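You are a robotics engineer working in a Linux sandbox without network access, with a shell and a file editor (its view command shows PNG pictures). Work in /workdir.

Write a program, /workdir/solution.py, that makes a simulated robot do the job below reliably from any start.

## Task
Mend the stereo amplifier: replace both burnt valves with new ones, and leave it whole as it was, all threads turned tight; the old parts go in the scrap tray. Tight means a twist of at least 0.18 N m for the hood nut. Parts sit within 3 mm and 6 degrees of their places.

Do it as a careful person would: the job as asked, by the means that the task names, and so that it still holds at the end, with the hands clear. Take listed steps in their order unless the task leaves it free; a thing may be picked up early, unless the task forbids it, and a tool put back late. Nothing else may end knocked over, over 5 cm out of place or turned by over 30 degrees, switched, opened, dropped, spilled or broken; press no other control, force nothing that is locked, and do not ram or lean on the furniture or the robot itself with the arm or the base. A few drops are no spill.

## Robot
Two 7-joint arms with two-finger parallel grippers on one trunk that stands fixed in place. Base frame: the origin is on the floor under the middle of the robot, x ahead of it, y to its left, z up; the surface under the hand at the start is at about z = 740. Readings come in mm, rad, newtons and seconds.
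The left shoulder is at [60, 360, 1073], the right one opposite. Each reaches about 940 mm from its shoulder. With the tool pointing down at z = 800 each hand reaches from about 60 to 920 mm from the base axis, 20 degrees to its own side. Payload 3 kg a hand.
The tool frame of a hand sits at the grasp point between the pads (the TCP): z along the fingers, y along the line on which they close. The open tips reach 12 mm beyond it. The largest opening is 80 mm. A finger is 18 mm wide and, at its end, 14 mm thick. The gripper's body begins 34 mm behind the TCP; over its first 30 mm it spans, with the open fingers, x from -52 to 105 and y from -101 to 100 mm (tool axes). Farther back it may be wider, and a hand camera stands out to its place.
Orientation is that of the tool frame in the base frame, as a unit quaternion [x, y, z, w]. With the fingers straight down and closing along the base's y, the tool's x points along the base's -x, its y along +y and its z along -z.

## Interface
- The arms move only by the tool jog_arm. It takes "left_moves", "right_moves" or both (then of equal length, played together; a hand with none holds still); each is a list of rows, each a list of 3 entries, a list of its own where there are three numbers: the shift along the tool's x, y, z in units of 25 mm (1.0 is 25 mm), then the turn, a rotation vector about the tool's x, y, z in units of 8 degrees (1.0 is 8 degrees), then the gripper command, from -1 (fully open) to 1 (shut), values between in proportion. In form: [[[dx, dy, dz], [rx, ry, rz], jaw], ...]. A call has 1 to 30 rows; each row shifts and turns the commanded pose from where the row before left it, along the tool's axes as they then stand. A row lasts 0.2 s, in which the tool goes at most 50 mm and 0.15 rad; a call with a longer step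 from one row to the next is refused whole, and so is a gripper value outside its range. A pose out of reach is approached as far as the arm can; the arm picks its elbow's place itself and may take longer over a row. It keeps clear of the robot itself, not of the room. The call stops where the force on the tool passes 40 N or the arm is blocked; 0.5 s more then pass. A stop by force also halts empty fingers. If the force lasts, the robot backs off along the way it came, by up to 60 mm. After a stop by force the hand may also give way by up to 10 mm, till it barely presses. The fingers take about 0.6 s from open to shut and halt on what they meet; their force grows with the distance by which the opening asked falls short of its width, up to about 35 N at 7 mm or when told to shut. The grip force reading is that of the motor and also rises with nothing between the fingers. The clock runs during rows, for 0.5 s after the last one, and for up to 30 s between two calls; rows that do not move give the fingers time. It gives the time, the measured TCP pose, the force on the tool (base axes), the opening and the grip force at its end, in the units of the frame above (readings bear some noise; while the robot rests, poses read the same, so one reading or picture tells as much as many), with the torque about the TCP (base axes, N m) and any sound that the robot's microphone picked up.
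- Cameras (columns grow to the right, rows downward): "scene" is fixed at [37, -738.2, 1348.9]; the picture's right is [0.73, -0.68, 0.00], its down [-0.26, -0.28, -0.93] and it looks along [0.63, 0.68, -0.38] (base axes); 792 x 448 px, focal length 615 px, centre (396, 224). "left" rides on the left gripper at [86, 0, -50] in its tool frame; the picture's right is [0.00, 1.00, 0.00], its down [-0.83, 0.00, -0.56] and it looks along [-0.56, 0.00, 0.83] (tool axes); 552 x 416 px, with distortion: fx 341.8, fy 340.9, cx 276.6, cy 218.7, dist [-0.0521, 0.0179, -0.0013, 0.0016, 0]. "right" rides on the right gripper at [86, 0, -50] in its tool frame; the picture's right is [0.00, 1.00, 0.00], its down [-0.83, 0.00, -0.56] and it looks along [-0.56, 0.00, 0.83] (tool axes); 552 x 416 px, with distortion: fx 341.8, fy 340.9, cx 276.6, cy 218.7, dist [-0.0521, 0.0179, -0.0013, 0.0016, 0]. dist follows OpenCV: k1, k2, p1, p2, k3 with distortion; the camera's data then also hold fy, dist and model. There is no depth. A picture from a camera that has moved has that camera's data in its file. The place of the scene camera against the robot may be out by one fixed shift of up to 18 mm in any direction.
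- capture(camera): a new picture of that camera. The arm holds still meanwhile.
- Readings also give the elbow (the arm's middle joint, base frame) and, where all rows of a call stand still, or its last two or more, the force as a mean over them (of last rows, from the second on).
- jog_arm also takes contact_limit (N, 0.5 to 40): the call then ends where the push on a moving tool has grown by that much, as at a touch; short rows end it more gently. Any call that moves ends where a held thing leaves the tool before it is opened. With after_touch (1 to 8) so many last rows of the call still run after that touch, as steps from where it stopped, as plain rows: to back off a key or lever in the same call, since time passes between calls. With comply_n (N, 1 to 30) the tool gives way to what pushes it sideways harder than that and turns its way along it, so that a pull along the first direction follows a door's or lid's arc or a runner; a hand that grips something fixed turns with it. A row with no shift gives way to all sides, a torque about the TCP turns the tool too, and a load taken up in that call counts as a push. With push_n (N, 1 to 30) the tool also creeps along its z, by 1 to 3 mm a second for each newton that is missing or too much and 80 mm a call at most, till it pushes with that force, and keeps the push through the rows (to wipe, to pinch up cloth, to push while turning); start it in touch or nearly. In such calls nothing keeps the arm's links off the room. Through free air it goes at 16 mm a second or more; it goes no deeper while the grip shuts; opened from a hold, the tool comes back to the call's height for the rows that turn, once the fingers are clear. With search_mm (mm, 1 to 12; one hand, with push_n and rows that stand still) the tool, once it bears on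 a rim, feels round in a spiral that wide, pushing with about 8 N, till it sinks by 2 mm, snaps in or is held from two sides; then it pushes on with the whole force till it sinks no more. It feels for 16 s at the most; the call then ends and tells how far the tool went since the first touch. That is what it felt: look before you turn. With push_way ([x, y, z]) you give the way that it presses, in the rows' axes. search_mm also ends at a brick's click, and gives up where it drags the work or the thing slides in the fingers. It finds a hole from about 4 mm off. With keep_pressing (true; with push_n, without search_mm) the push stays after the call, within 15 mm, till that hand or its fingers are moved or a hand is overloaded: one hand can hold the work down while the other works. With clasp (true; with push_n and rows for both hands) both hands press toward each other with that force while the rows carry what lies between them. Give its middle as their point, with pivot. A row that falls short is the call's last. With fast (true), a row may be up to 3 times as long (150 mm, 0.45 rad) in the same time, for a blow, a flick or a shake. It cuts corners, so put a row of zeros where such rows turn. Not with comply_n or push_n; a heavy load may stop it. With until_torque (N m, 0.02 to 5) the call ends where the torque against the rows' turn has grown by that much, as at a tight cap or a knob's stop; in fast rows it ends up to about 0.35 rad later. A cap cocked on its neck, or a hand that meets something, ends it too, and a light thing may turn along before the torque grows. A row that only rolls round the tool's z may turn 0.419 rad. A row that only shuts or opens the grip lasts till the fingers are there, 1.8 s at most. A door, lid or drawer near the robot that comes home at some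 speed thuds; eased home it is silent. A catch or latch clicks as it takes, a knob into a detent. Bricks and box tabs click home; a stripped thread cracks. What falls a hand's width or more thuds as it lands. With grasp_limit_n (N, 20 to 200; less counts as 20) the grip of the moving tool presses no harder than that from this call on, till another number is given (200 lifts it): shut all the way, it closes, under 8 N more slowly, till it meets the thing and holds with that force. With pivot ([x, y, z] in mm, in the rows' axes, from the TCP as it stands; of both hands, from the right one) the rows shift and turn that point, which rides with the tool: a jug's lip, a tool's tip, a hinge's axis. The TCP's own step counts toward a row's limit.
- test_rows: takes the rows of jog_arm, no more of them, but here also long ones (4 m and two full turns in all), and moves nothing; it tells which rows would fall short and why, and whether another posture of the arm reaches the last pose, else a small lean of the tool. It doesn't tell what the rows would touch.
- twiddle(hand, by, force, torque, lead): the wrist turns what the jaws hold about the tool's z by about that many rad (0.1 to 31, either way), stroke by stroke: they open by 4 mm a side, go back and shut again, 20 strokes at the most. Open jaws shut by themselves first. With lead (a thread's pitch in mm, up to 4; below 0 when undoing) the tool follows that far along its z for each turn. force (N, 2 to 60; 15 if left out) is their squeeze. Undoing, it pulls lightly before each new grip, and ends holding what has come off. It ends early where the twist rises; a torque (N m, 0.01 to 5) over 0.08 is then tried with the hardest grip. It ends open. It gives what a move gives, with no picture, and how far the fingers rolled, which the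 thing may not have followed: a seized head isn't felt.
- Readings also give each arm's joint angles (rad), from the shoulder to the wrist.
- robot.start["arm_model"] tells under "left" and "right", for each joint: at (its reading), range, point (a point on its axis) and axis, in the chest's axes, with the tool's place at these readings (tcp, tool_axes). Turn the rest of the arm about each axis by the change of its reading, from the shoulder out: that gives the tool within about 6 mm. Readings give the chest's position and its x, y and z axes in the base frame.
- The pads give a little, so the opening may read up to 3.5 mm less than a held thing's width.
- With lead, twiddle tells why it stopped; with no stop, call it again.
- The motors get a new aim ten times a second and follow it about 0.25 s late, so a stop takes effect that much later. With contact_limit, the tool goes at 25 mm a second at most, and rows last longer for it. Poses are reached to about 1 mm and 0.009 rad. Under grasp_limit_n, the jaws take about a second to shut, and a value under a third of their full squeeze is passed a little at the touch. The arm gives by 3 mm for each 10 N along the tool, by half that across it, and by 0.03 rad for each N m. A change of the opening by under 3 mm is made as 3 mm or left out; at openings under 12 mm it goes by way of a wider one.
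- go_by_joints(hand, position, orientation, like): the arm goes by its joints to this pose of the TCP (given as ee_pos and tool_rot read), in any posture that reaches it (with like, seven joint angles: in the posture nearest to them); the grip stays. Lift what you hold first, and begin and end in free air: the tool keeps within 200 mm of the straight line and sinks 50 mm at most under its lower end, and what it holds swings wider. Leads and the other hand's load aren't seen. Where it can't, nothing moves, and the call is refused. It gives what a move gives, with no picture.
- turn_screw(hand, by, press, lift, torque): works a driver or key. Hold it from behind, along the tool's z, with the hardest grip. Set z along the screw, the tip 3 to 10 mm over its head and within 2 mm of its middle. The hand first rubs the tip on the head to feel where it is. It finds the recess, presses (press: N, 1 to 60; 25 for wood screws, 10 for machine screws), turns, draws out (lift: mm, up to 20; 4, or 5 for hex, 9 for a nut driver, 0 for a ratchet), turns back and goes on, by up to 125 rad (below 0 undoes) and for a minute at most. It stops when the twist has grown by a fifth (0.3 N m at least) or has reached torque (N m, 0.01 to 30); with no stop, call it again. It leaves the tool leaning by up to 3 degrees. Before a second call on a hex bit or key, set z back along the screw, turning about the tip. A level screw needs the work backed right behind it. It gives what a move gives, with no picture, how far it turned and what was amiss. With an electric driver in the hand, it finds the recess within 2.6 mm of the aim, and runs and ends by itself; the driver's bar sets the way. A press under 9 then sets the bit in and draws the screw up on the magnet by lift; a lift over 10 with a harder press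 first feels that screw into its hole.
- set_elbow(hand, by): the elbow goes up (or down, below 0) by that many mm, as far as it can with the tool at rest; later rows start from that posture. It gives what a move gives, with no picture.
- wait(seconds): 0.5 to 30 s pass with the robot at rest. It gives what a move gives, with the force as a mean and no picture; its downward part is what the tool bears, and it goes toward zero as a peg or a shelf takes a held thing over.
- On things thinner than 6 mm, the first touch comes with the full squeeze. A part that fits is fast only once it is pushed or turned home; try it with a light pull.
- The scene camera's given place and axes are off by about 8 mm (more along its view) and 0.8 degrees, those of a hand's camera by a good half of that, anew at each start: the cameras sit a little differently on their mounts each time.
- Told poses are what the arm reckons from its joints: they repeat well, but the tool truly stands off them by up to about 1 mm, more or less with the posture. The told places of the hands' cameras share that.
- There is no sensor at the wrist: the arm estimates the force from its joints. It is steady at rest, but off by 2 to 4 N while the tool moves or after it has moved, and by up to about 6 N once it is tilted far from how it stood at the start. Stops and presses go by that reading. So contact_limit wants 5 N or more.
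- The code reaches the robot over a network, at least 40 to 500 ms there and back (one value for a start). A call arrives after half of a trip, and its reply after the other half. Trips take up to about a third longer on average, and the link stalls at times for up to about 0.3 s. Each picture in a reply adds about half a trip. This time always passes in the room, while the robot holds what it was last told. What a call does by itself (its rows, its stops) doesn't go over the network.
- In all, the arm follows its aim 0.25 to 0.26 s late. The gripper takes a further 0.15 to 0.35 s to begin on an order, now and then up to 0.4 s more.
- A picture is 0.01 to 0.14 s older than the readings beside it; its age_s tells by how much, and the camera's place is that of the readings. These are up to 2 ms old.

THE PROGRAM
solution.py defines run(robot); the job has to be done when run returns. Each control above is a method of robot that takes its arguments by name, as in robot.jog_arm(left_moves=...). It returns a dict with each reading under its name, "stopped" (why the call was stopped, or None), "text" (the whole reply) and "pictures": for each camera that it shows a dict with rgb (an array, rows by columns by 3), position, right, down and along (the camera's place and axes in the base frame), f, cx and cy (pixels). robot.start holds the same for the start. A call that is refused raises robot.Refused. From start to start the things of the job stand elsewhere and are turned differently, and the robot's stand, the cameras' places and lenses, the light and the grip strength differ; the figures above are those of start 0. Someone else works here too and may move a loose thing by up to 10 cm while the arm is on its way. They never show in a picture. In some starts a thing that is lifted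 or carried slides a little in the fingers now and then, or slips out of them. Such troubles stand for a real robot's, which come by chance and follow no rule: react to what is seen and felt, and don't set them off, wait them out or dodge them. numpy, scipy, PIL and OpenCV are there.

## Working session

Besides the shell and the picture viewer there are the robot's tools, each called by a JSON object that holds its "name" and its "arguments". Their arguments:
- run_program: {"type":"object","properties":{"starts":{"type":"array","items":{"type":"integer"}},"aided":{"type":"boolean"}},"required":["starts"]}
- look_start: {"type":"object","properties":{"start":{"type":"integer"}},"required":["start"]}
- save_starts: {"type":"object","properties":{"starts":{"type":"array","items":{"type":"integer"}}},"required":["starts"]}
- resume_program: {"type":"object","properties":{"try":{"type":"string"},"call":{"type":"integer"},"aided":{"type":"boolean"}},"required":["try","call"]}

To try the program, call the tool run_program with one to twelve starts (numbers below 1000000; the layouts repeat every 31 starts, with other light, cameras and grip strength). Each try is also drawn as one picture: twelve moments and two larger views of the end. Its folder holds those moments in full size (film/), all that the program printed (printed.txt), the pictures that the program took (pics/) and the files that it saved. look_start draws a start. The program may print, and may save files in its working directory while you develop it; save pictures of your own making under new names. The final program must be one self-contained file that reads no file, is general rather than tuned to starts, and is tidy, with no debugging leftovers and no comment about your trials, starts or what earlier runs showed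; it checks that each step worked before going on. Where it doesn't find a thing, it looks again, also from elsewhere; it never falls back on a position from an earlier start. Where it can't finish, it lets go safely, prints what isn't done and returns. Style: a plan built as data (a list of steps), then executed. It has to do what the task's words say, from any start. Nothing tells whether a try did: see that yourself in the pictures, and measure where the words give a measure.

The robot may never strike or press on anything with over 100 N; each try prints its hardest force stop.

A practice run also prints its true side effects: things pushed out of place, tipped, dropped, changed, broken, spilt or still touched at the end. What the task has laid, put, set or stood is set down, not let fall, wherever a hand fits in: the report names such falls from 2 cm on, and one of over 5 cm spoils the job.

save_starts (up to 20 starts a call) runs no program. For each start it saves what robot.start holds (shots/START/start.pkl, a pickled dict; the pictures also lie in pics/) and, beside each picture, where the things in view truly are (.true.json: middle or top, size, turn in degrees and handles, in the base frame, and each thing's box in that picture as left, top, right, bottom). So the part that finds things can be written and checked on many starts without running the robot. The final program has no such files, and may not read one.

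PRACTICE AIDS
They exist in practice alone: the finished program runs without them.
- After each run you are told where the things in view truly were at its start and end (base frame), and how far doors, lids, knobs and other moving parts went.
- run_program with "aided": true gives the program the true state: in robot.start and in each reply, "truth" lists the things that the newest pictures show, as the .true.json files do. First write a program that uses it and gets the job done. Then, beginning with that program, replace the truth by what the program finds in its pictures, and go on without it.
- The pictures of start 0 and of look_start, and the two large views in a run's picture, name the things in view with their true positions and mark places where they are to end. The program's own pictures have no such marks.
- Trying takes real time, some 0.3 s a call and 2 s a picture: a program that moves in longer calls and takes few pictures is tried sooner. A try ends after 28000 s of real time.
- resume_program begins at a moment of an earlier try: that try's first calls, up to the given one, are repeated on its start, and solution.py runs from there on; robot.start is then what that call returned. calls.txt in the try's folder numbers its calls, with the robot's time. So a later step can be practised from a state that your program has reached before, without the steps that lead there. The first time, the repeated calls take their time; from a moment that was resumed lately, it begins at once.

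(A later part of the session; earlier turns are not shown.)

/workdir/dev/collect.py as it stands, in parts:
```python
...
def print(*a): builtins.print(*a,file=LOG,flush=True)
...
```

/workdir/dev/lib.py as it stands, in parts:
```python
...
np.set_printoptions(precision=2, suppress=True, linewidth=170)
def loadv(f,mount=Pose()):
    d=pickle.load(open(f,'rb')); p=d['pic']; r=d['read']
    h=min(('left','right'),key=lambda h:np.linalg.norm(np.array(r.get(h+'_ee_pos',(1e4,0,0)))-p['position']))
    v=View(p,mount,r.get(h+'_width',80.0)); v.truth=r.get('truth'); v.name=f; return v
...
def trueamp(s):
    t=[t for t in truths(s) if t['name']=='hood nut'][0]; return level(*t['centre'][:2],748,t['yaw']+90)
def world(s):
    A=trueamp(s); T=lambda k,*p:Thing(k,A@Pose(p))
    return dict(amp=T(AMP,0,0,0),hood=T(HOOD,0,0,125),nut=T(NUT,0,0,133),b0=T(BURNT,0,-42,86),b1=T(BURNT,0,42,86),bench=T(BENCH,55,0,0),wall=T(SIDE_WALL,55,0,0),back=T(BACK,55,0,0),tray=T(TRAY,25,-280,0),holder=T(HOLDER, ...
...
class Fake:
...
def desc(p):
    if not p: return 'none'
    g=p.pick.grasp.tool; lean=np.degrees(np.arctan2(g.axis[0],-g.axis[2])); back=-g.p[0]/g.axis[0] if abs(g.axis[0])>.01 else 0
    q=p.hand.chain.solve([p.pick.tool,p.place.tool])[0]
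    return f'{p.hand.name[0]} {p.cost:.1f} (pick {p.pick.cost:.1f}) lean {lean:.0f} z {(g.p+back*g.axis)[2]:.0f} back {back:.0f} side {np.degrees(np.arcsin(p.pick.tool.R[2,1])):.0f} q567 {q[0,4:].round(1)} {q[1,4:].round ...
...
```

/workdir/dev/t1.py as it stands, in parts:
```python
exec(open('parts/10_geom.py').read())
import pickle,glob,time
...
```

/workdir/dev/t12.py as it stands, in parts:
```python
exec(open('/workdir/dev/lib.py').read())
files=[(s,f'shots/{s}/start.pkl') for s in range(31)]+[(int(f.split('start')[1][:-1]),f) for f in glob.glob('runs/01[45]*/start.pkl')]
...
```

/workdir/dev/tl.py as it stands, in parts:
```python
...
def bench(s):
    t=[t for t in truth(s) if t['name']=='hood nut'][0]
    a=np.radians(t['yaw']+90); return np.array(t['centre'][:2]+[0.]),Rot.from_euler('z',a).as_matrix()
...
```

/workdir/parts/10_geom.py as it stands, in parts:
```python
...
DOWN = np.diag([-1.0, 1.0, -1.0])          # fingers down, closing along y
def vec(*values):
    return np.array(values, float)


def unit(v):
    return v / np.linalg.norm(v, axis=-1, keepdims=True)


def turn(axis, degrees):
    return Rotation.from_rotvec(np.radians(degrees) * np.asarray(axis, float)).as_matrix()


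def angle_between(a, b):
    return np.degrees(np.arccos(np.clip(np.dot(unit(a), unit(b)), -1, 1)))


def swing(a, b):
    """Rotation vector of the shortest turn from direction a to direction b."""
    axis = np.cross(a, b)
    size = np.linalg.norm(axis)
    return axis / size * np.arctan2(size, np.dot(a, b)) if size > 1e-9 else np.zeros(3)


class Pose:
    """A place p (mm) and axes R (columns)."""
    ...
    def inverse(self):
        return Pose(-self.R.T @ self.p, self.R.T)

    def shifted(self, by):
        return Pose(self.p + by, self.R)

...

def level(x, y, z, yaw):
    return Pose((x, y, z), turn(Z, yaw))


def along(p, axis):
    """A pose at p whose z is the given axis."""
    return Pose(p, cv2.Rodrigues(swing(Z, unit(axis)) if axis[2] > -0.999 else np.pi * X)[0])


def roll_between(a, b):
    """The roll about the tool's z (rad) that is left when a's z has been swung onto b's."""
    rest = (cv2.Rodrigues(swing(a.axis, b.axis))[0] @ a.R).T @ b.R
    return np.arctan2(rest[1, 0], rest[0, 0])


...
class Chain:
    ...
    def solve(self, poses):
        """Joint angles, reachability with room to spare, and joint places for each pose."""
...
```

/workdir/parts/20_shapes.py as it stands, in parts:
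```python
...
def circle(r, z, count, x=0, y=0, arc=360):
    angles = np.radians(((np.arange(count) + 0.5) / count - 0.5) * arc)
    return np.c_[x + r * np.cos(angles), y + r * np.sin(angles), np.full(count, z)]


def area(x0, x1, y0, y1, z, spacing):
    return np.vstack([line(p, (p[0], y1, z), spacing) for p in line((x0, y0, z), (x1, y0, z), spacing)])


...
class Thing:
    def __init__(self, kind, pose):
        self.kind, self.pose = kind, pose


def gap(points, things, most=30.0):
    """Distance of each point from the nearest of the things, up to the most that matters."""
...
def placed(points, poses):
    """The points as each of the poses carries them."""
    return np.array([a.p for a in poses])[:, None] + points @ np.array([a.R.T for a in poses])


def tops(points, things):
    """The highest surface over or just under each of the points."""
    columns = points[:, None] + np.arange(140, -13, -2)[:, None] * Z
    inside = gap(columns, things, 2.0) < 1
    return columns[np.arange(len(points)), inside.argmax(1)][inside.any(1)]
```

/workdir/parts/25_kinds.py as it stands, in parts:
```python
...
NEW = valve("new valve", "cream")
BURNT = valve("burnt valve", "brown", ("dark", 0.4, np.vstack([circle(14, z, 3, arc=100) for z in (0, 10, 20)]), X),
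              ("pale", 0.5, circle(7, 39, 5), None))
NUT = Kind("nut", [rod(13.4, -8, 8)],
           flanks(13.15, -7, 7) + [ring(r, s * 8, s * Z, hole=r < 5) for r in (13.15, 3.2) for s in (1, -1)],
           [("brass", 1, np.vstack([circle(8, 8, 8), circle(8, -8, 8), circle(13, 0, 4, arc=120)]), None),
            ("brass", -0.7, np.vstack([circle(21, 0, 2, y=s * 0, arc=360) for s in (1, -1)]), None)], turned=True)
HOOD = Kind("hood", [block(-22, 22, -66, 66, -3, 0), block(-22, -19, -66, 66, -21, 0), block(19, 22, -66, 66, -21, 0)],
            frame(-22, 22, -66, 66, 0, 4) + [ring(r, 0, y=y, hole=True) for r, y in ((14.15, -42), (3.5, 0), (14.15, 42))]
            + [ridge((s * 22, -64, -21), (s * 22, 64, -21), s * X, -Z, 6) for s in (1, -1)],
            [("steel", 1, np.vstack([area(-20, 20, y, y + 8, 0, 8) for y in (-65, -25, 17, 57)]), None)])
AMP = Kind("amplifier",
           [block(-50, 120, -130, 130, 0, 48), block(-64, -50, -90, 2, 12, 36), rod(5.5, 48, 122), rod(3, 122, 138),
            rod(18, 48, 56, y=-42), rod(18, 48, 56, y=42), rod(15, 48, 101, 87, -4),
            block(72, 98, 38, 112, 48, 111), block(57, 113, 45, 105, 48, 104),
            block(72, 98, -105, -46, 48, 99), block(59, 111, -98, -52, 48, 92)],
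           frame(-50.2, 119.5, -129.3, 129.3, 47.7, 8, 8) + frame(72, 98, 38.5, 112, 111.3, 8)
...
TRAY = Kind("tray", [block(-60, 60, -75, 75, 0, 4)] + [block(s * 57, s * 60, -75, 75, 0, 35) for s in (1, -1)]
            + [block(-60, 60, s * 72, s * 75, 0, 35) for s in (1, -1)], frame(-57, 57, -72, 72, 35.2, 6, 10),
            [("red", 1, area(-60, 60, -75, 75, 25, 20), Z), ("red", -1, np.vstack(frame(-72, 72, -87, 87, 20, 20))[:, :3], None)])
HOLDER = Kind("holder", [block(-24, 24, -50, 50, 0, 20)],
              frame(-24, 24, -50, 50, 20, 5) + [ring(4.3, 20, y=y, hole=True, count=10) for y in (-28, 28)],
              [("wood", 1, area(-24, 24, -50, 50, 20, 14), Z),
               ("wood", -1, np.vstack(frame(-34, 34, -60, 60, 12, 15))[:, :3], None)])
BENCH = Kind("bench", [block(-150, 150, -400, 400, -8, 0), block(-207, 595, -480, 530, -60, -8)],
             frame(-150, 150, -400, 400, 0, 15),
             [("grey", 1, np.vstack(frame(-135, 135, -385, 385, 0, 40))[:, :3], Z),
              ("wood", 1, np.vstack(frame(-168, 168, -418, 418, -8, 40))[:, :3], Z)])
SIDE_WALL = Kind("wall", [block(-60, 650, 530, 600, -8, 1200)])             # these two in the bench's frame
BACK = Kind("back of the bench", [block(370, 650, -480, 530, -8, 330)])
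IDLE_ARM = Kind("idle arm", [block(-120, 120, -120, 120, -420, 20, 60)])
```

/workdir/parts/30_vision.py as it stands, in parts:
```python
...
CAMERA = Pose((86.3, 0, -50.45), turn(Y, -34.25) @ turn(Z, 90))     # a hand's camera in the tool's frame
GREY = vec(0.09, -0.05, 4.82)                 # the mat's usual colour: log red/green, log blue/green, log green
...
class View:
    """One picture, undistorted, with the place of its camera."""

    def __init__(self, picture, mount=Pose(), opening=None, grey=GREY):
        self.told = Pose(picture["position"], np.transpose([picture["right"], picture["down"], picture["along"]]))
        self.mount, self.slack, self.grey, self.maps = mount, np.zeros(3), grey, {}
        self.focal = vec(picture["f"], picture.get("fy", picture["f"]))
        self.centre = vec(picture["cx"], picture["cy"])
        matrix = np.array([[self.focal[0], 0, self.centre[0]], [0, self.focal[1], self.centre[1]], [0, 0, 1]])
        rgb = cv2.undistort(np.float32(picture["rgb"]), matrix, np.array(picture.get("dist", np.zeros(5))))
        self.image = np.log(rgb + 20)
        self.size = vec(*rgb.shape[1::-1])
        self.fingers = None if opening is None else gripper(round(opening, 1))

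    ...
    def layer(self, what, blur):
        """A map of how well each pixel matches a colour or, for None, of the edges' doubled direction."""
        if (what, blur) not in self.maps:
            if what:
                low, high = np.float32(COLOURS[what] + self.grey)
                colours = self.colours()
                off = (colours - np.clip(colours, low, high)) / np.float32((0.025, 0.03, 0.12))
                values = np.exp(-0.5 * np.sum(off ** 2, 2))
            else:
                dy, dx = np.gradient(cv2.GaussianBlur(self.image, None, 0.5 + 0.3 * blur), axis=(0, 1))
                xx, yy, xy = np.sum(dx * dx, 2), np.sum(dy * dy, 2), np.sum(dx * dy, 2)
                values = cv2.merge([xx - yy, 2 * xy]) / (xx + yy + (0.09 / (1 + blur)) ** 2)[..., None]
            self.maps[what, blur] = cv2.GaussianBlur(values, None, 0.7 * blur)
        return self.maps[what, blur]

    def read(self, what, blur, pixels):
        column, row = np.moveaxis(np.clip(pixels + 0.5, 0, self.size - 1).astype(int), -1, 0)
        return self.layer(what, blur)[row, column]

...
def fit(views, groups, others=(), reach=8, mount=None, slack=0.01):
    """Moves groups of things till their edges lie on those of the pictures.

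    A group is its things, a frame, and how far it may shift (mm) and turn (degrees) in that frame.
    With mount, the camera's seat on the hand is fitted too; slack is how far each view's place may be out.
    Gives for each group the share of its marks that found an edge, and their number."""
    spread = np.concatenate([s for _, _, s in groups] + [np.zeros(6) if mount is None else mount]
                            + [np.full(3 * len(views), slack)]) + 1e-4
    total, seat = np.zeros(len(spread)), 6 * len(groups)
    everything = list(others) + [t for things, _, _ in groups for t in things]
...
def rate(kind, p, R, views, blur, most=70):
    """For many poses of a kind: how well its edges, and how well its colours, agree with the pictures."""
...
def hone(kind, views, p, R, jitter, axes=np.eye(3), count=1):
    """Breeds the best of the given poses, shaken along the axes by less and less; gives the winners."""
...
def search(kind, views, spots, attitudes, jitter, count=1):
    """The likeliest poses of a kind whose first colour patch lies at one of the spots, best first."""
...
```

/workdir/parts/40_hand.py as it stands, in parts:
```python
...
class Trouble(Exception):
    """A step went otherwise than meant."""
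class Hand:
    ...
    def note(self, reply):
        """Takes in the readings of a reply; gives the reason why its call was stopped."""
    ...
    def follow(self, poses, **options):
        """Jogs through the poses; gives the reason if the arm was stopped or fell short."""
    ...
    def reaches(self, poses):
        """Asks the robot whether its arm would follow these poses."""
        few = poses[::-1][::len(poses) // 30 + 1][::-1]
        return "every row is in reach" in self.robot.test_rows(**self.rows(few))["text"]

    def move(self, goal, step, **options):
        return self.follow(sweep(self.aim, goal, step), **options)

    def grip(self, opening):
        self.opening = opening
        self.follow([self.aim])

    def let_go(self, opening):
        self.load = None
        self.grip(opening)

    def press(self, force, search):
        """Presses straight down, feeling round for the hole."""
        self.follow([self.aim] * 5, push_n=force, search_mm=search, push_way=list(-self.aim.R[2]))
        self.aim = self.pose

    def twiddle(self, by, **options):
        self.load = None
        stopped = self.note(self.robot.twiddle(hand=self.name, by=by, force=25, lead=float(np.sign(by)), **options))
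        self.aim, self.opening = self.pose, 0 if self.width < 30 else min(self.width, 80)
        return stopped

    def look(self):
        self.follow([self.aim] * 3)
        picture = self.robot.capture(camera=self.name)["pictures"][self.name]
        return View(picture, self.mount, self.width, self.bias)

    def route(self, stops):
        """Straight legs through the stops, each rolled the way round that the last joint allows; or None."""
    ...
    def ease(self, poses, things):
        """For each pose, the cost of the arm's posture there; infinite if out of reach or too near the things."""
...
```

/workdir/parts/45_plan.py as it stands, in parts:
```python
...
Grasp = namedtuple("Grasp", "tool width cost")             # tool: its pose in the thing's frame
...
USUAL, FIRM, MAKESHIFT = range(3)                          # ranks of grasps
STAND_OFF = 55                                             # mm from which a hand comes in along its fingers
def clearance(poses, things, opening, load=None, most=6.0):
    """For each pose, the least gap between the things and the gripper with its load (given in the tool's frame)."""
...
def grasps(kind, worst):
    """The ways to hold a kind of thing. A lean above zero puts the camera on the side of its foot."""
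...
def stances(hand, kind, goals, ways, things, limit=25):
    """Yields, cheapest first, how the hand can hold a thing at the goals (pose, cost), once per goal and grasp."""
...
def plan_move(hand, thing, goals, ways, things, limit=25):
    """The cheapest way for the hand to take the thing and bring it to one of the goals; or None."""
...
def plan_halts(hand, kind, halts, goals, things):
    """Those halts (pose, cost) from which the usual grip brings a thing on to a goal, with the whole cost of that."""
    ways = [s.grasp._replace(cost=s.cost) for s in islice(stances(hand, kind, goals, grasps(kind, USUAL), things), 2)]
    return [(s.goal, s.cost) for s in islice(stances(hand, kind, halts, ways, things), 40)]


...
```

```bash
cd /workdir && python - <<'E'
s=open('parts/10_geom.py').read()
s=s.replace('''def level(x, y, z, yaw):
    return Pose((x, y, z), turn(Z, yaw))


def along(p, axis):
    """A pose at p whose z is the given axis."""
    return Pose(p, cv2.Rodrigues(swing(Z, unit(axis)) if axis[2] > -0.999 else np.pi * X)[0])

''','''def apart(a, b):
    """How far two poses differ, in mm and in degrees."""
    return np.linalg.norm(a.p - b.p), np.degrees(Rotation.from_matrix(a.R.T @ b.R).magnitude())


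def swung(pose, p, axis):
    """The pose brought to p, with its z swung the shortest way onto the axis."""
    return Pose(p, cv2.Rodrigues(swing(pose.axis, axis))[0] @ pose.R)

''')
s=s.replace("rest = (cv2.Rodrigues(swing(a.axis, b.axis))[0] @ a.R).T @ b.R","rest = swung(a, a.p, b.axis).R.T @ b.R")
open('parts/10_geom.py','w').write(s)
s=open('dev/lib.py').read()
s=s.replace("def loadv(","def level(x,y,z,yaw): return Pose((x,y,z),turn(Z,yaw))\ndef along(p,axis): return swung(Pose(),p,unit(axis))\ndef loadv(")
open('dev/lib.py','w').write(s)
s=open('parts/20_shapes.py').read()
s=s.replace('''    def __init__(self, kind, pose):
        self.kind, self.pose = kind, pose
''','''    def __init__(self, kind, pose=None):
        self.kind, self.pose, self.known = kind, pose, pose is not None

    def off(self, goal):
        """How far it is from the goal, in mm and in degrees."""
        return apart(self.pose, swung(self.pose, goal.p, goal.axis) if self.kind.turned else goal)
''')
open('parts/20_shapes.py','w').write(s)
s=open('parts/30_vision.py').read()
s=s.replace("def __init__(self, picture, mount=Pose(), opening=None, grey=GREY):","def __init__(self, picture, mount=Pose(), opening=None, slack=np.zeros(3)):")
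s=s.replace("self.mount, self.slack, self.grey, self.maps = mount, np.zeros(3), grey, {}","self.mount, self.slack, self.maps = mount, slack, {}")
s=s.replace("COLOURS[what] + self.grey","COLOURS[what] + GREY")
s=s.replace("marks_","spans")
open('parts/30_vision.py','w').write(s)
s=open('parts/25_kinds.py').read()
s=s.replace('''("brass", -0.7, np.vstack([circle(21, 0, 2, y=s * 0, arc=360) for s in (1, -1)]), None)]''','''("brass", -0.7, circle(21, 0, 2), None)]''')
open('parts/25_kinds.py','w').write(s)
E
cat >> parts/45_plan.py <<'E'


def toppled(pose, tilt):
    """A lying valve raised about its spigot's tip, till its axis is that many degrees from upright."""
    tip = pose((0, 0, NEW.low[2])) - 12 * Z * min((92 - tilt) / 20, 1)
    axis = unit(pose.axis * (1, 1, 0)) * np.sin(np.radians(tilt)) + Z * np.cos(np.radians(tilt))
    return swung(pose, tip - axis * NEW.low[2], axis)


def tray_places(tray, things):
    """Poses (with costs) in which to let go of a valve in the tray: flat if the hand fits in, and to one side."""
    poses = [tray.pose @ Pose((x, y, 20), turn(Z, a) @ turn(Y, 92))
             for x in range(-36, 37, 12) for y in range(-48, 49, 12) for a in range(0, 360, 90)]
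    walls = gap(placed(BURNT.skin + vec(0, 0, 0), [a.shifted(12 * Z) for a in poses]), [tray], 8.0).min(1)
    others = gap(placed(BURNT.skin, poses), [t for t in things if t.kind is BURNT], 20.0).min(1)
    aside = vec(*(np.linalg.norm(np.cross(a.p - tray.pose.p, a.axis)[2]) for a in poses))
    costs = np.where(others > 2, (20 - others) / 20, 4 - others / 4) + (8 - walls) / 8 + (48 - aside) / 40
    return [(toppled(poses[i], tilt), costs[i] + (92 - tilt) / 15)
            for i in np.flatnonzero(walls > 5) for tilt in (92, 78, 64, 50)]
E
cat > parts/50_job.py <<'E'


# ---------------------------------------------------------------- the workshop: what is where, and how to get there

MAT_HEIGHT = 748
SEATS = {"hood nut": Pose((0, 0, 133)), "hood": Pose((0, 0, 125)),                   # in the amplifier's frame
         "left socket": Pose((0, 42, 86)), "right socket": Pose((0, -42, 86))}
ANY_WAY = np.array([turn(Z, a) @ turn(Y, tilt) for tilt, step in ((0, 360), (30, 45), (60, 20), (91, 12), (112, 20))
                    for a in range(0, 360, step)])
UPRIGHT = np.array([turn(Z, a) for a in range(-90, 90, 6)])
# How a kind is sought: its attitudes, how high its first colour patch rests, the shake (mm, degrees) for hone,
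# and the least share of its edges and of its colours that a picture must bear out.
Habit = namedtuple("Habit", "attitudes height jitter edges colours")
HABITS = {NEW: Habit(ANY_WAY, 14, vec(3, 3, 3, 7, 7, 7), 0.5, 0.6),
          BURNT: Habit(ANY_WAY, 14, vec(3, 3, 3, 7, 7, 7), 0.5, 0.4),
          NUT: Habit(ANY_WAY[np.r_[0, 27:57:2]], 10, vec(3, 3, 2, 6, 6, 6), 0.5, 0.4),
          HOOD: Habit(UPRIGHT, 21, vec(4, 4, 1, 1, 1, 3), 0.6, 0.3),
          TRAY: Habit(UPRIGHT, 25, vec(5, 5, 0, 0, 0, 3), 0.5, 0.5),
          HOLDER: Habit(UPRIGHT, 20, vec(4, 4, 0, 0, 0, 3), 0.5, 0.5),
          AMP: Habit(UPRIGHT, 48, vec(8, 8, 0, 0, 0, 3), 0.55, 0.2)}


class Workshop:
    def __init__(self, robot):
        self.robot, self.hands = robot, [Hand(robot, name) for name in ("left", "right")]
        self.amp, self.bench, self.tray, self.holder = (Thing(kind) for kind in (AMP, BENCH, TRAY, HOLDER))
        self.nut, self.hood = Thing(NUT), Thing(HOOD)
        self.burnt = {socket: Thing(BURNT) for socket in ("left socket", "right socket")}
        self.new = [Thing(NEW), Thing(NEW)]
        self.fitted = {"hood nut": self.nut, "hood": self.hood, **self.burnt}       # what sits in which seat
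        self.things = [self.amp, self.bench, self.tray, self.holder, *self.fitted.values(), *self.new]

    def seat(self, name):
        return self.amp.pose @ SEATS[name]

    def other(self, hand):
        return self.hands[hand is self.hands[0]]

    def around(self, *without):
        """The things whose places are known, but for those in a hand."""
        without += tuple(hand.load for hand in self.hands)
        return [t for t in self.things if t.known and t not in without]

    def obstacles(self, hand, *without):
        room = [Thing(kind, self.bench.pose) for kind in (SIDE_WALL, BACK) if self.bench.known]
        return self.around(*without) + room + [Thing(IDLE_ARM, self.other(hand).berth)]

    # ------------------------------------------------------------ moving through the free air

    def way(self, hand, goal, things):
        """A clear way for the hand to the goal, as low as can be; or None."""
        start = hand.aim
        load = hand.load and Thing(hand.load.kind, hand.hold.tool.inverse())
        ends = clearance([start, goal], things, hand.width, load, 15.0)
        choices = [[start, goal]]
        for upright in (False, True):
            for rise in (0, 40, 90, 150, 220):
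                up, over = (a.shifted((max(start.p[2], goal.p[2]) + rise - a.p[2]) * Z) for a in (start, goal))
                choices.append([start, up, *[swung(a, a.p, -Z) for a in (up, over) if upright], over, goal])
        for stops in choices:
            poses = hand.route(stops)
            if poses:
                from_ends = np.linalg.norm(np.array([a.p for a in poses])[:, None] - [start.p, goal.p], axis=2)
                need = np.minimum((ends + 0.15 * from_ends).min(1) - 2, 14)
                if ((clearance(poses, things, hand.width, load, 15.0) > need).all()
                        and np.isfinite(hand.ease(poses[1:], things)).all() and hand.reaches(poses)):
                    return poses
        return None

    def travel(self, hand, goal):
        """Takes the hand to the goal, with the other one out of the way."""
        if goal is not hand.berth:
            self.park(self.other(hand))
        things = self.obstacles(hand)
        poses = self.way(hand, goal, things)
        if not poses:
            self.change_posture(hand, goal, things)
            poses = self.way(hand, goal, things)
        stopped = hand.follow(poses) if poses else "there is no clear way"
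        if stopped:
            raise Trouble(f"the {hand.name} hand did not get to its goal: {stopped}")

    def change_posture(self, hand, goal, things):
        """High above the bench, goes by the joints into the posture that suits the goal."""
        def aloft(pose):
            inward = unit((hand.berth.p - pose.p) * (1, 1, 0) + 1e-6)
            return Pose(pose.p + 60 * inward + (MAT_HEIGHT + 300 - pose.p[2]) * Z, pose.R)
        poses = self.way(hand, aloft(hand.aim), things) or self.way(hand, hand.aim.shifted(80 * Z), things)
        q, reached, _ = hand.chain.solve([aloft(goal)])
        if poses and reached[0] and not hand.follow(poses):
            hand.note(self.robot.go_by_joints(hand=hand.name, position=list(aloft(goal).p), like=list(q[0]),
                                              orientation=list(Rotation.from_matrix(goal.R).as_quat())))
            hand.aim = hand.pose

    def park(self, hand):
        if not hand.parked:
            self.travel(hand, hand.berth)
            hand.parked = True

    def back_off(self, hand, way):
        stopped = hand.move(hand.aim.shifted(STAND_OFF * way), 10)
        if stopped:
            raise Trouble(f"the {hand.name} hand did not come free: {stopped}")

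    # ------------------------------------------------------------ looking

    def views_of(self, hand, point, distance, count):
        """Up to that many pictures of a point, from sides as unlike as the arm allows."""
        pitches, things = (-15, 0, 15, 30), self.obstacles(hand)
        attitudes = [turn(Z, yaw) @ DOWN @ turn(Y, pitch) for pitch in pitches for yaw in range(0, 360, 20)]
        poses = [Pose(point - R @ CAMERA(distance * unit(vec(0, -0.12, 1))), R) for R in attitudes]
        costs = hand.ease(poses, things) + np.repeat((0.7, 0.1, 0, 0.4), 18)
        costs += np.where(clearance(poses, things, hand.width, most=25.0) > 22, 0, np.inf)
        views = []
        while len(views) < count and costs.min() < 12:
            best = np.argmin(costs + vec(*(apart(hand.aim, a)[1] for a in poses)) / 150)
            costs[best] = np.inf
            try:
                self.travel(hand, poses[best])
            except Trouble:
                costs += 3
                continue
            views.append(hand.look())
            costs += 4 * np.maximum(1 - vec(*(apart(poses[best], a)[1] for a in poses)) / 100, 0)
        return views

    def nearest_hands(self, point):
        return sorted(self.hands, key=lambda hand: np.linalg.norm(hand.chain.shoulder - point))

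    def views_over(self, point):
        for hand in self.nearest_hands(point):
            self.calibrate(hand)
            views = self.views_of(hand, point, 320, 2)
            if views:
                return views
        return []

    def settle(self, thing, views, frame, spread):
        """Fits the thing to the pictures, moving it in the frame; tells whether they bear it out."""
        group = [thing] + (list(self.fitted.values()) if thing is self.amp else [])
        (edges, count), = fit(views, [(group, frame, spread)], self.around(*group), 5)
        colours = rate(thing.kind, thing.pose.p[None], thing.pose.R[None], views, 1.5)[1][0]
        return count >= 12 and edges > HABITS[thing.kind].edges and colours > HABITS[thing.kind].colours

    def track(self, thing, views, spread, frame=None):
        """Follows a thing that should be within about the spread of where it was; tells whether it is."""
        before, frame = thing.pose, frame or Pose(thing.pose.p)
        if spread.max() > 3:
            self.shift(thing, hone(thing.kind, views, before.p[None], before.R[None], spread, frame.R)[0])
        seen = self.settle(thing, views, frame, spread)
        if not seen or thing.kind.turned:
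            self.shift(thing, swung(before, thing.pose.p, thing.pose.axis) if seen else before)
        return seen

    def shift(self, thing, pose):
        """Notes a new pose for a thing; the amplifier takes its parts along."""
        for part in self.fitted.values() if thing is self.amp else ():
            part.pose = pose @ thing.pose.inverse() @ part.pose
        thing.pose = pose

    def spot(self, thing, views, middle, radius):
        """Seeks the thing in the pictures, anywhere within the radius; tells whether it was found."""
        habit, before, others = HABITS[thing.kind], thing.pose, self.around(thing)
        grounds = [self.bench] + [t for t in (self.amp, self.tray, self.holder) if t in others and thing.kind.turned]
        spots = tops(area(-radius, radius, -radius, radius, MAT_HEIGHT, 6) + middle * (1, 1, 0), grounds)
        spots = spots + habit.height * Z
        spots = spots[gap(spots, [t for t in others if t.kind is thing.kind], 12.0) > 10]
        for pose in search(thing.kind, views, spots, habit.attitudes, habit.jitter, 3):
            if before and not thing.kind.turned and abs(apart(pose, before)[1]) > 90:
                pose = pose @ Pose(R=turn(Z, 180))
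            self.shift(thing, pose)
            thing.known = (self.settle(thing, views, Pose(pose.p), habit.jitter + vec(0, 0, 1, 0, 0, 0))
                           and all(thing.off(t.pose)[0] > 20 for t in others if t.kind is thing.kind))
            if thing.known:
                return True
        thing.known = False
        if before:
            self.shift(thing, before)
        else:
            thing.pose = None
        return False

    def find(self, thing):
        """Looks for a thing where it was last seen, then all over the bench."""
        last = (thing.pose or self.bench.pose).p
        points = [self.bench.pose((x, y, 0)) for x in (-70, 140) for y in (-350, -175, 0, 175, 350)]
        thing.known = False
        for point in [vec(*last[:2], MAT_HEIGHT + 20)] + sorted(points, key=lambda p: np.linalg.norm(p - last)):
            views = self.views_over(point)
            if views and self.spot(thing, views, point, 170):
                return
        raise Trouble(f"the {thing.kind.name} is nowhere to be seen")

    def calibrate(self, hand):
        """Learns, from pictures of the amplifier, how the hand's camera sits and how far its arm's readings are out."""
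        if hand.calibrated:
            return
        hand.grip(50)
        views, before = self.views_of(hand, self.amp.pose((0, 0, 90)), 240, 3), self.amp.pose
        if not views:
            return
        mount = seat(views)
        for view in views:
            view.mount = view.mount @ mount
        self.shift(self.amp, hone(AMP, views, before.p[None], before.R[None], HABITS[AMP].jitter)[0])
        group = [self.amp, *self.fitted.values()]
        for reach in (8, 4):
            (edges, _), (fingers, _) = fit(views, [(group, self.amp.pose, vec(10, 10, 5, 0, 0, 4))],
                                           self.around(*group), reach, vec(2, 2, 2, 0.6, 0.6, 0.6), 0.5)
        if min(edges, fingers) < 0.65:
            self.shift(self.amp, before)
            raise Trouble(f"the {hand.name} camera does not show the amplifier where it should be")
        if self.other(hand).calibrated:
            hand.bias = before.p - self.amp.pose.p
            hand.aim, hand.pose = hand.aim.shifted(hand.bias), hand.pose.shifted(hand.bias)
            self.shift(self.amp, self.amp.pose.shifted(hand.bias))
        hand.mount, hand.calibrated = views[0].mount, True
E
cat > parts/60_steps.py <<'E'


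# ---------------------------------------------------------------- handling things

RESTING = vec(5, 5, 1.2, 2, 2, 7)            # how far a resting thing may be from where it was seen: mm, degrees
SEATED = vec(2.5, 2.5, 2.5, 2.5, 2.5, 2.5)
STEADY = vec(2, 2, 0.7, 0, 0, 0.7)
IN_HAND = vec(4, 0.3, 4, 0.7, 8, 0.7)        # in the tool's frame


class Job(Workshop):
    def plan(self, thing, goals, rank, limit=25, hands=None):
        """The cheapest way for either hand to bring the thing to a goal; or None."""
        plans = [plan_move(hand, thing, goals, grasps(thing.kind, rank), self.obstacles(hand, thing), limit)
                 for hand in hands or self.hands]
        return min(filter(None, plans), key=lambda plan: plan.cost + 0.7 * plan.hand.parked, default=None)

    def free_places(self, thing):
        return free_places(thing, self.bench, self.around(thing), thing.kind in (NEW, BURNT))

    def plan_halt(self, thing, goals):
        """A move to a place on the mat from which the thing can be taken on to a goal; failing that, to any."""
        places, plans = self.free_places(thing), []
        for hand in self.hands:
            if plan_move(hand, thing, [(thing.pose, 0)], grasps(thing.kind, MAKESHIFT), self.obstacles(hand, thing)):
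                near = [(a, cost) for a, cost in places if np.linalg.norm((a.p - hand.chain.shoulder)[:2]) < 790]
                halts = sum((plan_halts(h, thing.kind, near, goals, self.obstacles(h, thing)) for h in self.hands), [])
                plans.append(self.plan(thing, halts, MAKESHIFT, hands=[hand]))
        return min(filter(None, plans), key=lambda plan: plan.cost, default=None) or self.plan(thing, places, MAKESHIFT)

    def approach(self, hand, thing, pick):
        """Looks at the thing from close by and sets the fingers round it; False if it has moved too far for that."""
        self.calibrate(hand)
        grasp, things = pick.goal.inverse() @ pick.tool, self.obstacles(hand, thing)
        width, was = pick.grasp.width, thing.pose
        self.travel(hand, pick.tool @ Pose(-STAND_OFF * Z))
        hand.grip(width + 22)
        if not self.track(thing, [hand.look()], SEATED if thing in self.fitted.values() else RESTING):
            thing.known = False
            return False
        tool = thing.pose @ grasp
        room = {play: clearance([tool, tool @ Pose(-15 * Z)], things, width + play).min() for play in (22, 14, 9, 5)}
        if thing.off(was)[0] > 8 or thing.off(was)[1] > 8 or room[5] < -0.7:
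            return False
        hand.opening = width + next((play for play in room if room[play] > min(3, room[5] - 0.5)), 5)
        hand.follow([tool @ Pose(-STAND_OFF * Z)] * 3)
        stopped = hand.move(tool, 6, contact_limit=8)
        if stopped and apart(hand.pose, tool)[0] > 3:
            self.back_off(hand, -hand.aim.axis)
            raise Trouble(f"the fingers met something on their way to the {thing.kind.name}")
        return True

    def lift(self, hand, thing, width):
        """Shuts the fingers on the thing and lifts it."""
        hand.grip(0)
        if not width - 4.5 < hand.width < width + 5:
            hand.grip(width + 10)
            self.back_off(hand, -hand.aim.axis)
            raise Trouble(f"the fingers did not close on the {thing.kind.name}")
        held = hand.pose.inverse() @ thing.pose
        held = swung(held, held.p * (1, 0, 1), unit(held.axis * (1, 0, 1)))
        hand.load, hand.hold = thing, Grasp(held.inverse(), hand.width, 0)
        self.fitted = {seat_: part for seat_, part in self.fitted.items() if part is not thing}
        self.back_off(hand, Z)

    def fetch(self, thing, goals, rank=FIRM):
        """Gets the thing into a hand, in a grip that suits one of the goals; gives the hand and that stance."""
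        for _ in range(8):
            if not thing.known:
                self.find(thing)
            direct = self.plan(thing, goals(), rank, 6 if thing.kind is NEW else 25)
            plan = direct or self.plan_halt(thing, goals())
            if not plan:
                break
            if self.approach(plan.hand, thing, plan.pick):
                self.lift(plan.hand, thing, plan.pick.grasp.width)
                if direct:
                    return plan.hand, plan.place
                self.lay_down(plan.hand, plan.place)
        raise Trouble(f"no grip on the {thing.kind.name} was found")

    def hover(self, hand, place, height, base=None):
        """Holds the load over its goal and looks at both; gives the tool's pose that puts it there."""
        thing, goal = hand.load, place.goal
        self.travel(hand, place.tool.shifted(height * Z))
        view = hand.look()
        if self.track(thing, [view], IN_HAND, hand.pose):
            hand.hold = hand.hold._replace(tool=thing.pose.inverse() @ hand.pose)
        elif base is self.amp:
            raise Trouble(f"the {thing.kind.name} is not clearly seen in the hand")
        if base:
            was = base.pose
            if not self.track(base, [view], STEADY if base is self.amp else RESTING * (1, 1, 0.5, 0, 0, 0.5)):
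                base.known = False
                raise Trouble(f"the {base.kind.name} is not where it was")
            goal = base.pose @ was.inverse() @ goal
        tool = (swung(thing.pose, goal.p, goal.axis) if thing.kind.turned else goal) @ hand.hold.tool
        if apart(tool, place.tool)[1] > 20 or clearance([tool], self.obstacles(hand), hand.width)[0] < -2:
            raise Trouble(f"the {thing.kind.name} has slid too far in the fingers")
        hand.move(tool.shifted(height * Z), 10)
        return tool

    def release(self, hand):
        """Opens the fingers as far as there is room, and draws them back."""
        width, things = hand.width, self.obstacles(hand)
        hand.let_go(width + next((play for play in (16, 10) if clearance([hand.aim], things, width + play)[0] > 2), 6))
        self.back_off(hand, -hand.aim.axis)

    def lay_down(self, hand, place, base=None):
        """Lowers the load till it touches, and lets go."""
        thing = hand.load
        try:
            tool = self.hover(hand, place, 30, base)
        except Trouble:
            if base or not hand.load or apart(hand.pose, place.tool.shifted(30 * Z))[0] > 5:
                raise
            tool = place.tool
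        hand.move(tool.shifted(-5 * Z), 3, contact_limit=5)
        hand.move(hand.pose.shifted(0.5 * Z), 3)
        self.release(hand)
        view = hand.look()
        thing.known = self.track(thing, [view], RESTING) or self.spot(thing, [view], thing.pose.p, 70)

    def recover(self):
        """After a mishap: sets down whatever is still held, and opens the fingers."""
        for hand in self.hands:
            hand.aim = hand.pose
            if hand.load:
                thing = hand.load
                places = self.free_places(thing)
                if thing.kind in (NEW, BURNT):
                    places = [(toppled(a, tilt), cost + (92 - tilt) / 15) for a, cost in places for tilt in (92, 70, 50)]
                hand.move(hand.aim.shifted(30 * Z), 8)
                for place in stances(hand, thing.kind, places, [hand.hold], self.obstacles(hand)):
                    self.lay_down(hand, place)
                    break
            elif hand.width < 20:
                hand.grip(40)

    # ------------------------------------------------------------ the steps of the job

    def find_amplifier(self):
        pictures = self.robot.start["pictures"]
        views = [View(pictures["scene"])] + [View(pictures[h.name], h.mount, h.width) for h in self.hands]
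        poses = search(AMP, views, area(200, 1000, -800, 800, MAT_HEIGHT + 48, 12), UPRIGHT, HABITS[AMP].jitter)
        if not poses:
            raise Trouble("the amplifier is nowhere to be seen")
        self.amp.pose, self.amp.known = poses[0], True
        for name, part in self.fitted.items():
            part.pose, part.known = self.seat(name), True
        self.first_views = views
        self.find_bench(views)
        self.calibrate(self.nearest_hands(self.amp.pose((0, 100, 0)))[0])

    def find_bench(self, views):
        middles = self.amp.pose(area(-100, 130, -260, 260, 0, 10))
        self.bench.pose = hone(BENCH, views, middles, np.tile(self.amp.pose.R, (len(middles), 1, 1)),
                               vec(6, 6, 0, 0, 0, 0.5))[0]
        self.bench.known = True

    def survey(self, side):
        """Looks over one end of the mat for the loose things."""
        point = self.bench.pose((0, 260 * side, 10))
        views = self.views_over(point)
        self.find_bench(self.first_views + views)
        self.first_views += views
        for thing in (self.tray, self.holder, *self.new):
            if not thing.known:
                self.spot(thing, views, point, 190)

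    def check_loose_things(self):
        for thing in (self.tray, *self.new):
            if not thing.known:
                self.find(thing)

    def at_nut(self):
        """Sets the fingers round the nut on its post; gives the hand."""
        for _ in range(3):
            plan = self.plan(self.nut, [(self.nut.pose, 0)], USUAL)
            if plan and self.approach(plan.hand, self.nut, plan.pick):
                return plan.hand
            self.nut.known = True
        raise Trouble("the nut is not seen on its post")

    def unscrew_nut(self):
        for _ in range(4):
            if self.nut not in self.fitted.values():
                break
            hand = self.at_nut()
            if "come off" in hand.twiddle(-31):
                self.nut.pose = Pose(hand.pose((0, 0, 7.5)))
                self.lift(hand, self.nut, 26)
                self.recover()
            else:
                self.back_off(hand, Z)
                self.nut.pose = self.nut.pose.shifted(hand.reply["fingers rolled"] / (2 * np.pi) * Z)
        if self.nut in self.fitted.values():
            raise Trouble("the nut does not come off")

    def take_off_hood(self):
        if self.hood in self.fitted.values():
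            self.lay_down(*self.fetch(self.hood, lambda: self.free_places(self.hood)))

    def in_tray(self, thing):
        middle = self.tray.pose.inverse()(thing.pose.p)
        return thing.known and (abs(middle[:2]) < TRAY.high[:2] - 12).all() and middle[2] < 45

    def scrap(self, socket):
        valve = self.burnt[socket]
        for thing in (self.tray, valve):
            if not thing.known:
                self.find(thing)
        if not self.in_tray(valve):
            self.lay_down(*self.fetch(valve, lambda: tray_places(self.tray, self.around(valve))), self.tray)
            if not valve.known:
                self.find(valve)
        if not self.in_tray(valve):
            raise Trouble("the burnt valve is not in the tray")

    def check_seat(self, hand, thing, name):
        """Looks whether the thing that was just let go sits in its seat."""
        view = hand.look()
        thing.known = self.track(thing, [view], SEATED)
        shift, twist = thing.off(self.seat(name))
        if not thing.known or shift > 2.8 or twist > 5:
            raise Trouble(f"the {thing.kind.name} does not sit in its place")
        self.fitted[name] = thing

    def plug_in(self, socket):
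        spare = [valve for valve in self.new if valve not in self.fitted.values()]
        def goals():
            return [(self.seat(socket), 0)]
        def effort(valve):
            plan = valve.known and (self.plan(valve, goals(), FIRM, 6) or self.plan_halt(valve, goals()))
            return plan.cost if plan else np.inf
        valve = min(spare, key=effort) if len(spare) > 1 else spare[0]
        hand, place = self.fetch(valve, goals)
        for _ in range(3):
            tool = self.hover(hand, place, 28, self.amp)
            hand.move(tool.shifted(15 * Z), 4, contact_limit=6)
            hand.press(22, 4)
            if "snap" in hand.reply.get("heard", "") or valve.off(self.seat(socket))[0] < 3:
                self.release(hand)
                return self.check_seat(hand, valve, socket)
            hand.move(tool.shifted(28 * Z), 6)
            place = place._replace(goal=self.seat(socket), tool=tool)
        raise Trouble("the valve does not go into its socket")

    def lower_on_post(self, thing, name, rest):
        """Brings the thing down over the post till it stands that far above its seat; gives the hand, still shut."""
        hand, place = self.fetch(thing, lambda: [(self.seat(name).shifted(rest * Z), 0)], USUAL)
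        for _ in range(3):
            tool = self.hover(hand, place, 24, self.amp)
            hand.move(tool.shifted(-3 * Z), 3, contact_limit=5)
            if hand.pose.p[2] > tool.p[2] + 3:
                hand.press(8, 3)
            if hand.pose.p[2] < tool.p[2] + 3:
                return hand
            hand.move(tool.shifted(24 * Z), 6)
            place = place._replace(goal=self.seat(name).shifted(rest * Z), tool=tool)
        raise Trouble(f"the {thing.kind.name} does not go over the post")

    def put_on_hood(self):
        hand = self.lower_on_post(self.hood, "hood", 0)
        self.release(hand)
        self.check_seat(hand, self.hood, "hood")

    def screw_on_nut(self):
        hand = None if self.nut in self.fitted.values() else self.lower_on_post(self.nut, "hood nut", 6)
        self.fitted["hood nut"] = self.nut
        for by in (12, 31, 31, 31):
            hand = hand or self.at_nut()
            stopped = hand.twiddle(by, torque=0.3)
            self.nut.pose = self.nut.pose.shifted(-hand.reply["fingers rolled"] / (2 * np.pi) * Z)
            self.back_off(hand, Z)
            if "torque asked" in stopped:
                return self.check_seat(hand, self.nut, "hood nut")
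            hand = None
        raise Trouble("the nut does not get tight")

    def withdraw(self):
        for hand in sorted(self.hands, key=lambda hand: hand.parked):
            self.park(hand)


PLAN = [("find the amplifier", Job.find_amplifier),
        ("look over the left end of the mat", Job.survey, 1),
        ("look over the right end of the mat", Job.survey, -1),
        ("find the scrap tray and the new valves", Job.check_loose_things),
        ("unscrew the hood nut and set it aside", Job.unscrew_nut),
        ("take off the hood and set it aside", Job.take_off_hood),
        ("put the right burnt valve in the scrap tray", Job.scrap, "right socket"),
        ("put the left burnt valve in the scrap tray", Job.scrap, "left socket"),
        ("plug a new valve into the right socket", Job.plug_in, "right socket"),
        ("plug a new valve into the left socket", Job.plug_in, "left socket"),
        ("put the hood back on", Job.put_on_hood),
        ("screw the hood nut on tight", Job.screw_on_nut),
        ("take the hands clear", Job.withdraw)]
ATTEMPTS = 5


def attempt(job, what, action, *args):
    """Does a step, tidying up and trying anew after each mishap; tells whether it got done."""
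    for n in range(ATTEMPTS):
        try:
            if n:
                job.recover()
            action(job, *args)
            return True
        except (Trouble, job.robot.Refused) as trouble:
            print(f"While trying to {what}: {trouble}.")
    return False


def run(robot):
    job = Job(robot)
    for n, step in enumerate(PLAN):
        if not attempt(job, *step):
            attempt(job, "let go and take the hands clear", lambda job: (job.recover(), job.withdraw()))
            print("Not done: " + "; ".join(what for what, *_ in PLAN[n:]) + ".")
            return
    print("The amplifier is mended.")
E
sed -i 's/BURNT.skin + vec(0, 0, 0)/BURNT.skin/' parts/45_plan.py
cat > dev/p3.py <<'E'
exec(open('/workdir/dev/lib.py').read())
VV=pickle.load(open('v/allvalves.pkl','rb'))
def mkjob(s):
    J=Job(Fake(s)); W=world(s)
    for t,w in((J.amp,'amp'),(J.bench,'bench'),(J.tray,'tray'),(J.holder,'holder'),(J.nut,'nut'),(J.hood,'hood'),(J.burnt['left socket'],'b1'),(J.burnt['right socket'],'b0')): t.pose=W[w].pose; t.known=True
    for t,a in zip(J.new,VV[s]): t.pose=Pose(*a); t.known=True
    return J
if __name__=='__main__':
  for s in eval(sys.argv[1]):
    J=mkjob(s); A=J.amp.pose.inverse()
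    for t in (J.nut,J.hood,J.burnt['right socket'],J.burnt['left socket']):
        t0=time.time(); G=tray_places(J.tray,J.around(t)) if t.kind is BURNT else J.free_places(t)
        p=J.plan(t,G,FIRM if t is not J.nut else USUAL)
        print(s,t.kind.name,len(G),desc(p),p and A(p.place.goal.p).round(),p and round(angle_between(p.place.goal.axis,Z)),'%.1fs'%(time.time()-t0),flush=True)
        if p: t.pose=p.place.goal if t.kind is not BURNT else swung(p.place.goal,vec(*p.place.goal.p[:2],768),unit(p.place.goal.axis*(1,1,0)))
        else: t.known=False
E
export OMP_NUM_THREADS=1; (python dev/p3.py '(0,7,16,30)' > v/p0.txt 2>&1 & python dev/p3.py '(18,27,20,5)' > v/p1.txt 2>&1; wait); cat v/p0.txt v/p1.txt
```

```text
0 nut 82 l 1.3 (pick 0.1) lean 0 z 8 back 0 side 0 q567 [-0.1  1.1 -0.2] [ 0.   0.6 -3. ] [-55. 360.   8.] 0 0.6s
0 hood 75 none None None 0.5s
0 burnt valve 240 r 2.8 (pick 0.5) lean 45 z 14 back -0 side -0 q567 [ 0.7  1.1 -1.9] [-0.5  1.2 -1. ] [  25. -269.   22.] 78 20.2s
0 burnt valve 240 r 5.1 (pick 1.0) lean 30 z 22 back 4 side 0 q567 [-0.6  0.7  1.3] [0.4 0.7 1.4] [ -11. -270.   38.] 50 18.2s
7 nut 104 l 0.7 (pick 0.1) lean 0 z 8 back 0 side -0 q567 [-0.1  0.9 -1.8] [-0.   0.9 -2.3] [145. 200.   8.] 0 1.5s
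7 hood 170 l 1.7 (pick 0.0) lean 0 z -7 back 0 side 0 q567 [-0.1  0.9 -0.9] [-0.   0.9  0.2] [165. 300.  21.] 0 0.9s
7 burnt valve 240 r 2.1 (pick 0.5) lean 45 z 14 back -0 side -0 q567 [ 0.7  1.2 -2.3] [0.  1.5 0. ] [  24. -304.   22.] 78 18.7s
7 burnt valve 240 r 3.4 (pick 0.2) lean 15 z 14 back -0 side 0 q567 [-0.4  0.7  1.4] [0.  1.5 0.1] [  15. -244.   38.] 50 8.9s
16 nut 105 r 0.8 (pick 0.1) lean 0 z 8 back 0 side 0 q567 [-0.1  0.6  0. ] [-0.1  0.5 -1. ] [ 165. -200.    8.] 0 1.0s
16 hood 200 l 1.5 (pick 0.0) lean 0 z -7 back 0 side 0 q567 [-0.1  0.6 -0.8] [-0.1  0.4 -0.5] [165. 220.  21.] 0 0.8s
16 burnt valve 240 r 2.3 (pick 0.7) lean 45 z 14 back -0 side -0 q567 [ 1.   0.9 -2.5] [0.1 1.  0.1] [  24. -304.   22.] 78 8.4s
16 burnt valve 240 r 3.0 (pick 0.2) lean 15 z 14 back -0 side -0 q567 [-0.   0.9 -2.9] [0.1 1.4 0.1] [  21. -256.   29.] 64 6.4s
30 nut 81 r 1.7 (pick 0.1) lean 0 z 8 back 0 side -0 q567 [-0.   0.9 -1.4] [-0.1  0.7 -1.8] [-55. 180.   8.] 0 0.6s
30 hood 64 r 3.3 (pick 0.0) lean 0 z -7 back 0 side 0 q567 [-0.   0.8 -1.2] [ 0.   1.1 -1.6] [ 145. -240.   21.] 0 0.5s
30 burnt valve 240 r 2.6 (pick 0.4) lean 45 z 14 back -0 side -0 q567 [ 0.6  1.3 -2.3] [-0.   1.2 -0. ] [  21. -244.   29.] 64 15.4s
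30 burnt valve 240 r 4.4 (pick 1.6) lean 30 z 30 back -0 side -0 q567 [ 0.4  1.3 -2.3] [-0.   1.3 -0.1] [  15. -328.   38.] 50 17.7s
18 nut 104 r 0.7 (pick 0.1) lean 0 z 8 back 0 side -0 q567 [ 0.   0.5 -2.5] [ 0.   0.7 -2.9] [145. 200.   8.] 0 1.1s
18 hood 170 r 1.7 (pick 0.0) lean 0 z -7 back 0 side 0 q567 [ 0.   0.5 -0.9] [-0.   0.9  0.8] [165. 300.  21.] 0 0.6s
18 burnt valve 240 r 2.3 (pick 0.7) lean 45 z 14 back -0 side 0 q567 [ 1.   1.  -2.6] [ 0.   1.  -0.1] [  24. -304.   22.] 78 4.2s
18 burnt valve 240 r 3.1 (pick 0.3) lean 15 z 14 back -0 side -0 q567 [ 0.1  0.8 -3. ] [ 0.1  1.3 -0.1] [  21. -256.   29.] 64 12.0s
27 nut 98 r 0.8 (pick 0.1) lean 0 z 8 back 0 side -0 q567 [-0.1  0.7 -1.4] [-0.1  0.6 -2.1] [ 165. -200.    8.] 0 1.9s
27 hood 187 l 1.6 (pick 0.0) lean 0 z -7 back 0 side 0 q567 [-0.1  0.6 -0.9] [-0.   0.5 -0.7] [165. 260.  21.] 0 1.0s
27 burnt valve 240 r 2.2 (pick 0.7) lean 45 z 14 back -0 side -0 q567 [ 1.   0.9 -2.3] [0.1 1.1 0.1] [  24. -304.   22.] 78 8.4s
27 burnt valve 240 r 3.0 (pick 0.2) lean 15 z 14 back -0 side -0 q567 [-0.   1.1 -2.9] [0.1 1.5 0.2] [  21. -256.   29.] 64 7.5s
20 nut 94 l 1.8 (pick 0.1) lean 0 z 8 back 0 side 0 q567 [-0.1  1.1  0.5] [-0.1  0.6 -1. ] [-55. 180.   8.] 0 1.3s
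20 hood 138 l 3.5 (pick 0.0) lean 0 z -7 back 0 side 0 q567 [-0.1  1.1 -1.1] [0.  0.6 0.8] [-55. 360.  21.] 0 0.5s
20 burnt valve 240 r 2.8 (pick 0.5) lean 45 z 14 back -0 side -0 q567 [ 0.6  1.2 -2. ] [-0.5  1.1 -1. ] [  25. -269.   22.] 78 20.3s
20 burnt valve 240 r 5.1 (pick 0.9) lean 15 z 22 back 4 side 0 q567 [ 0.1  0.8 -0.6] [0.6 1.  1.2] [  61. -270.   38.] 50 20.7s
5 nut 92 r 0.8 (pick 0.1) lean 0 z 8 back 0 side 0 q567 [-0.1  0.9  1.4] [-0.   0.8  1.4] [ 165. -200.    8.] 0 1.7s
5 hood 129 l 1.7 (pick 0.0) lean 0 z -7 back 0 side 0 q567 [-0.1  0.7 -1. ] [-0.   0.7 -0.8] [165. 300.  21.] 0 0.8s
5 burnt valve 240 r 2.1 (pick 0.5) lean 45 z 14 back -0 side -0 q567 [ 0.8  1.  -2.2] [0.1 1.4 0.1] [  24. -304.   22.] 78 7.0s
5 burnt valve 240 l 3.2 (pick 0.7) lean 30 z 14 back 4 side -0 q567 [ 0.6  0.9 -2.2] [-0.8  0.5 -1.6] [  29. -244.   29.] 64 7.0s
```

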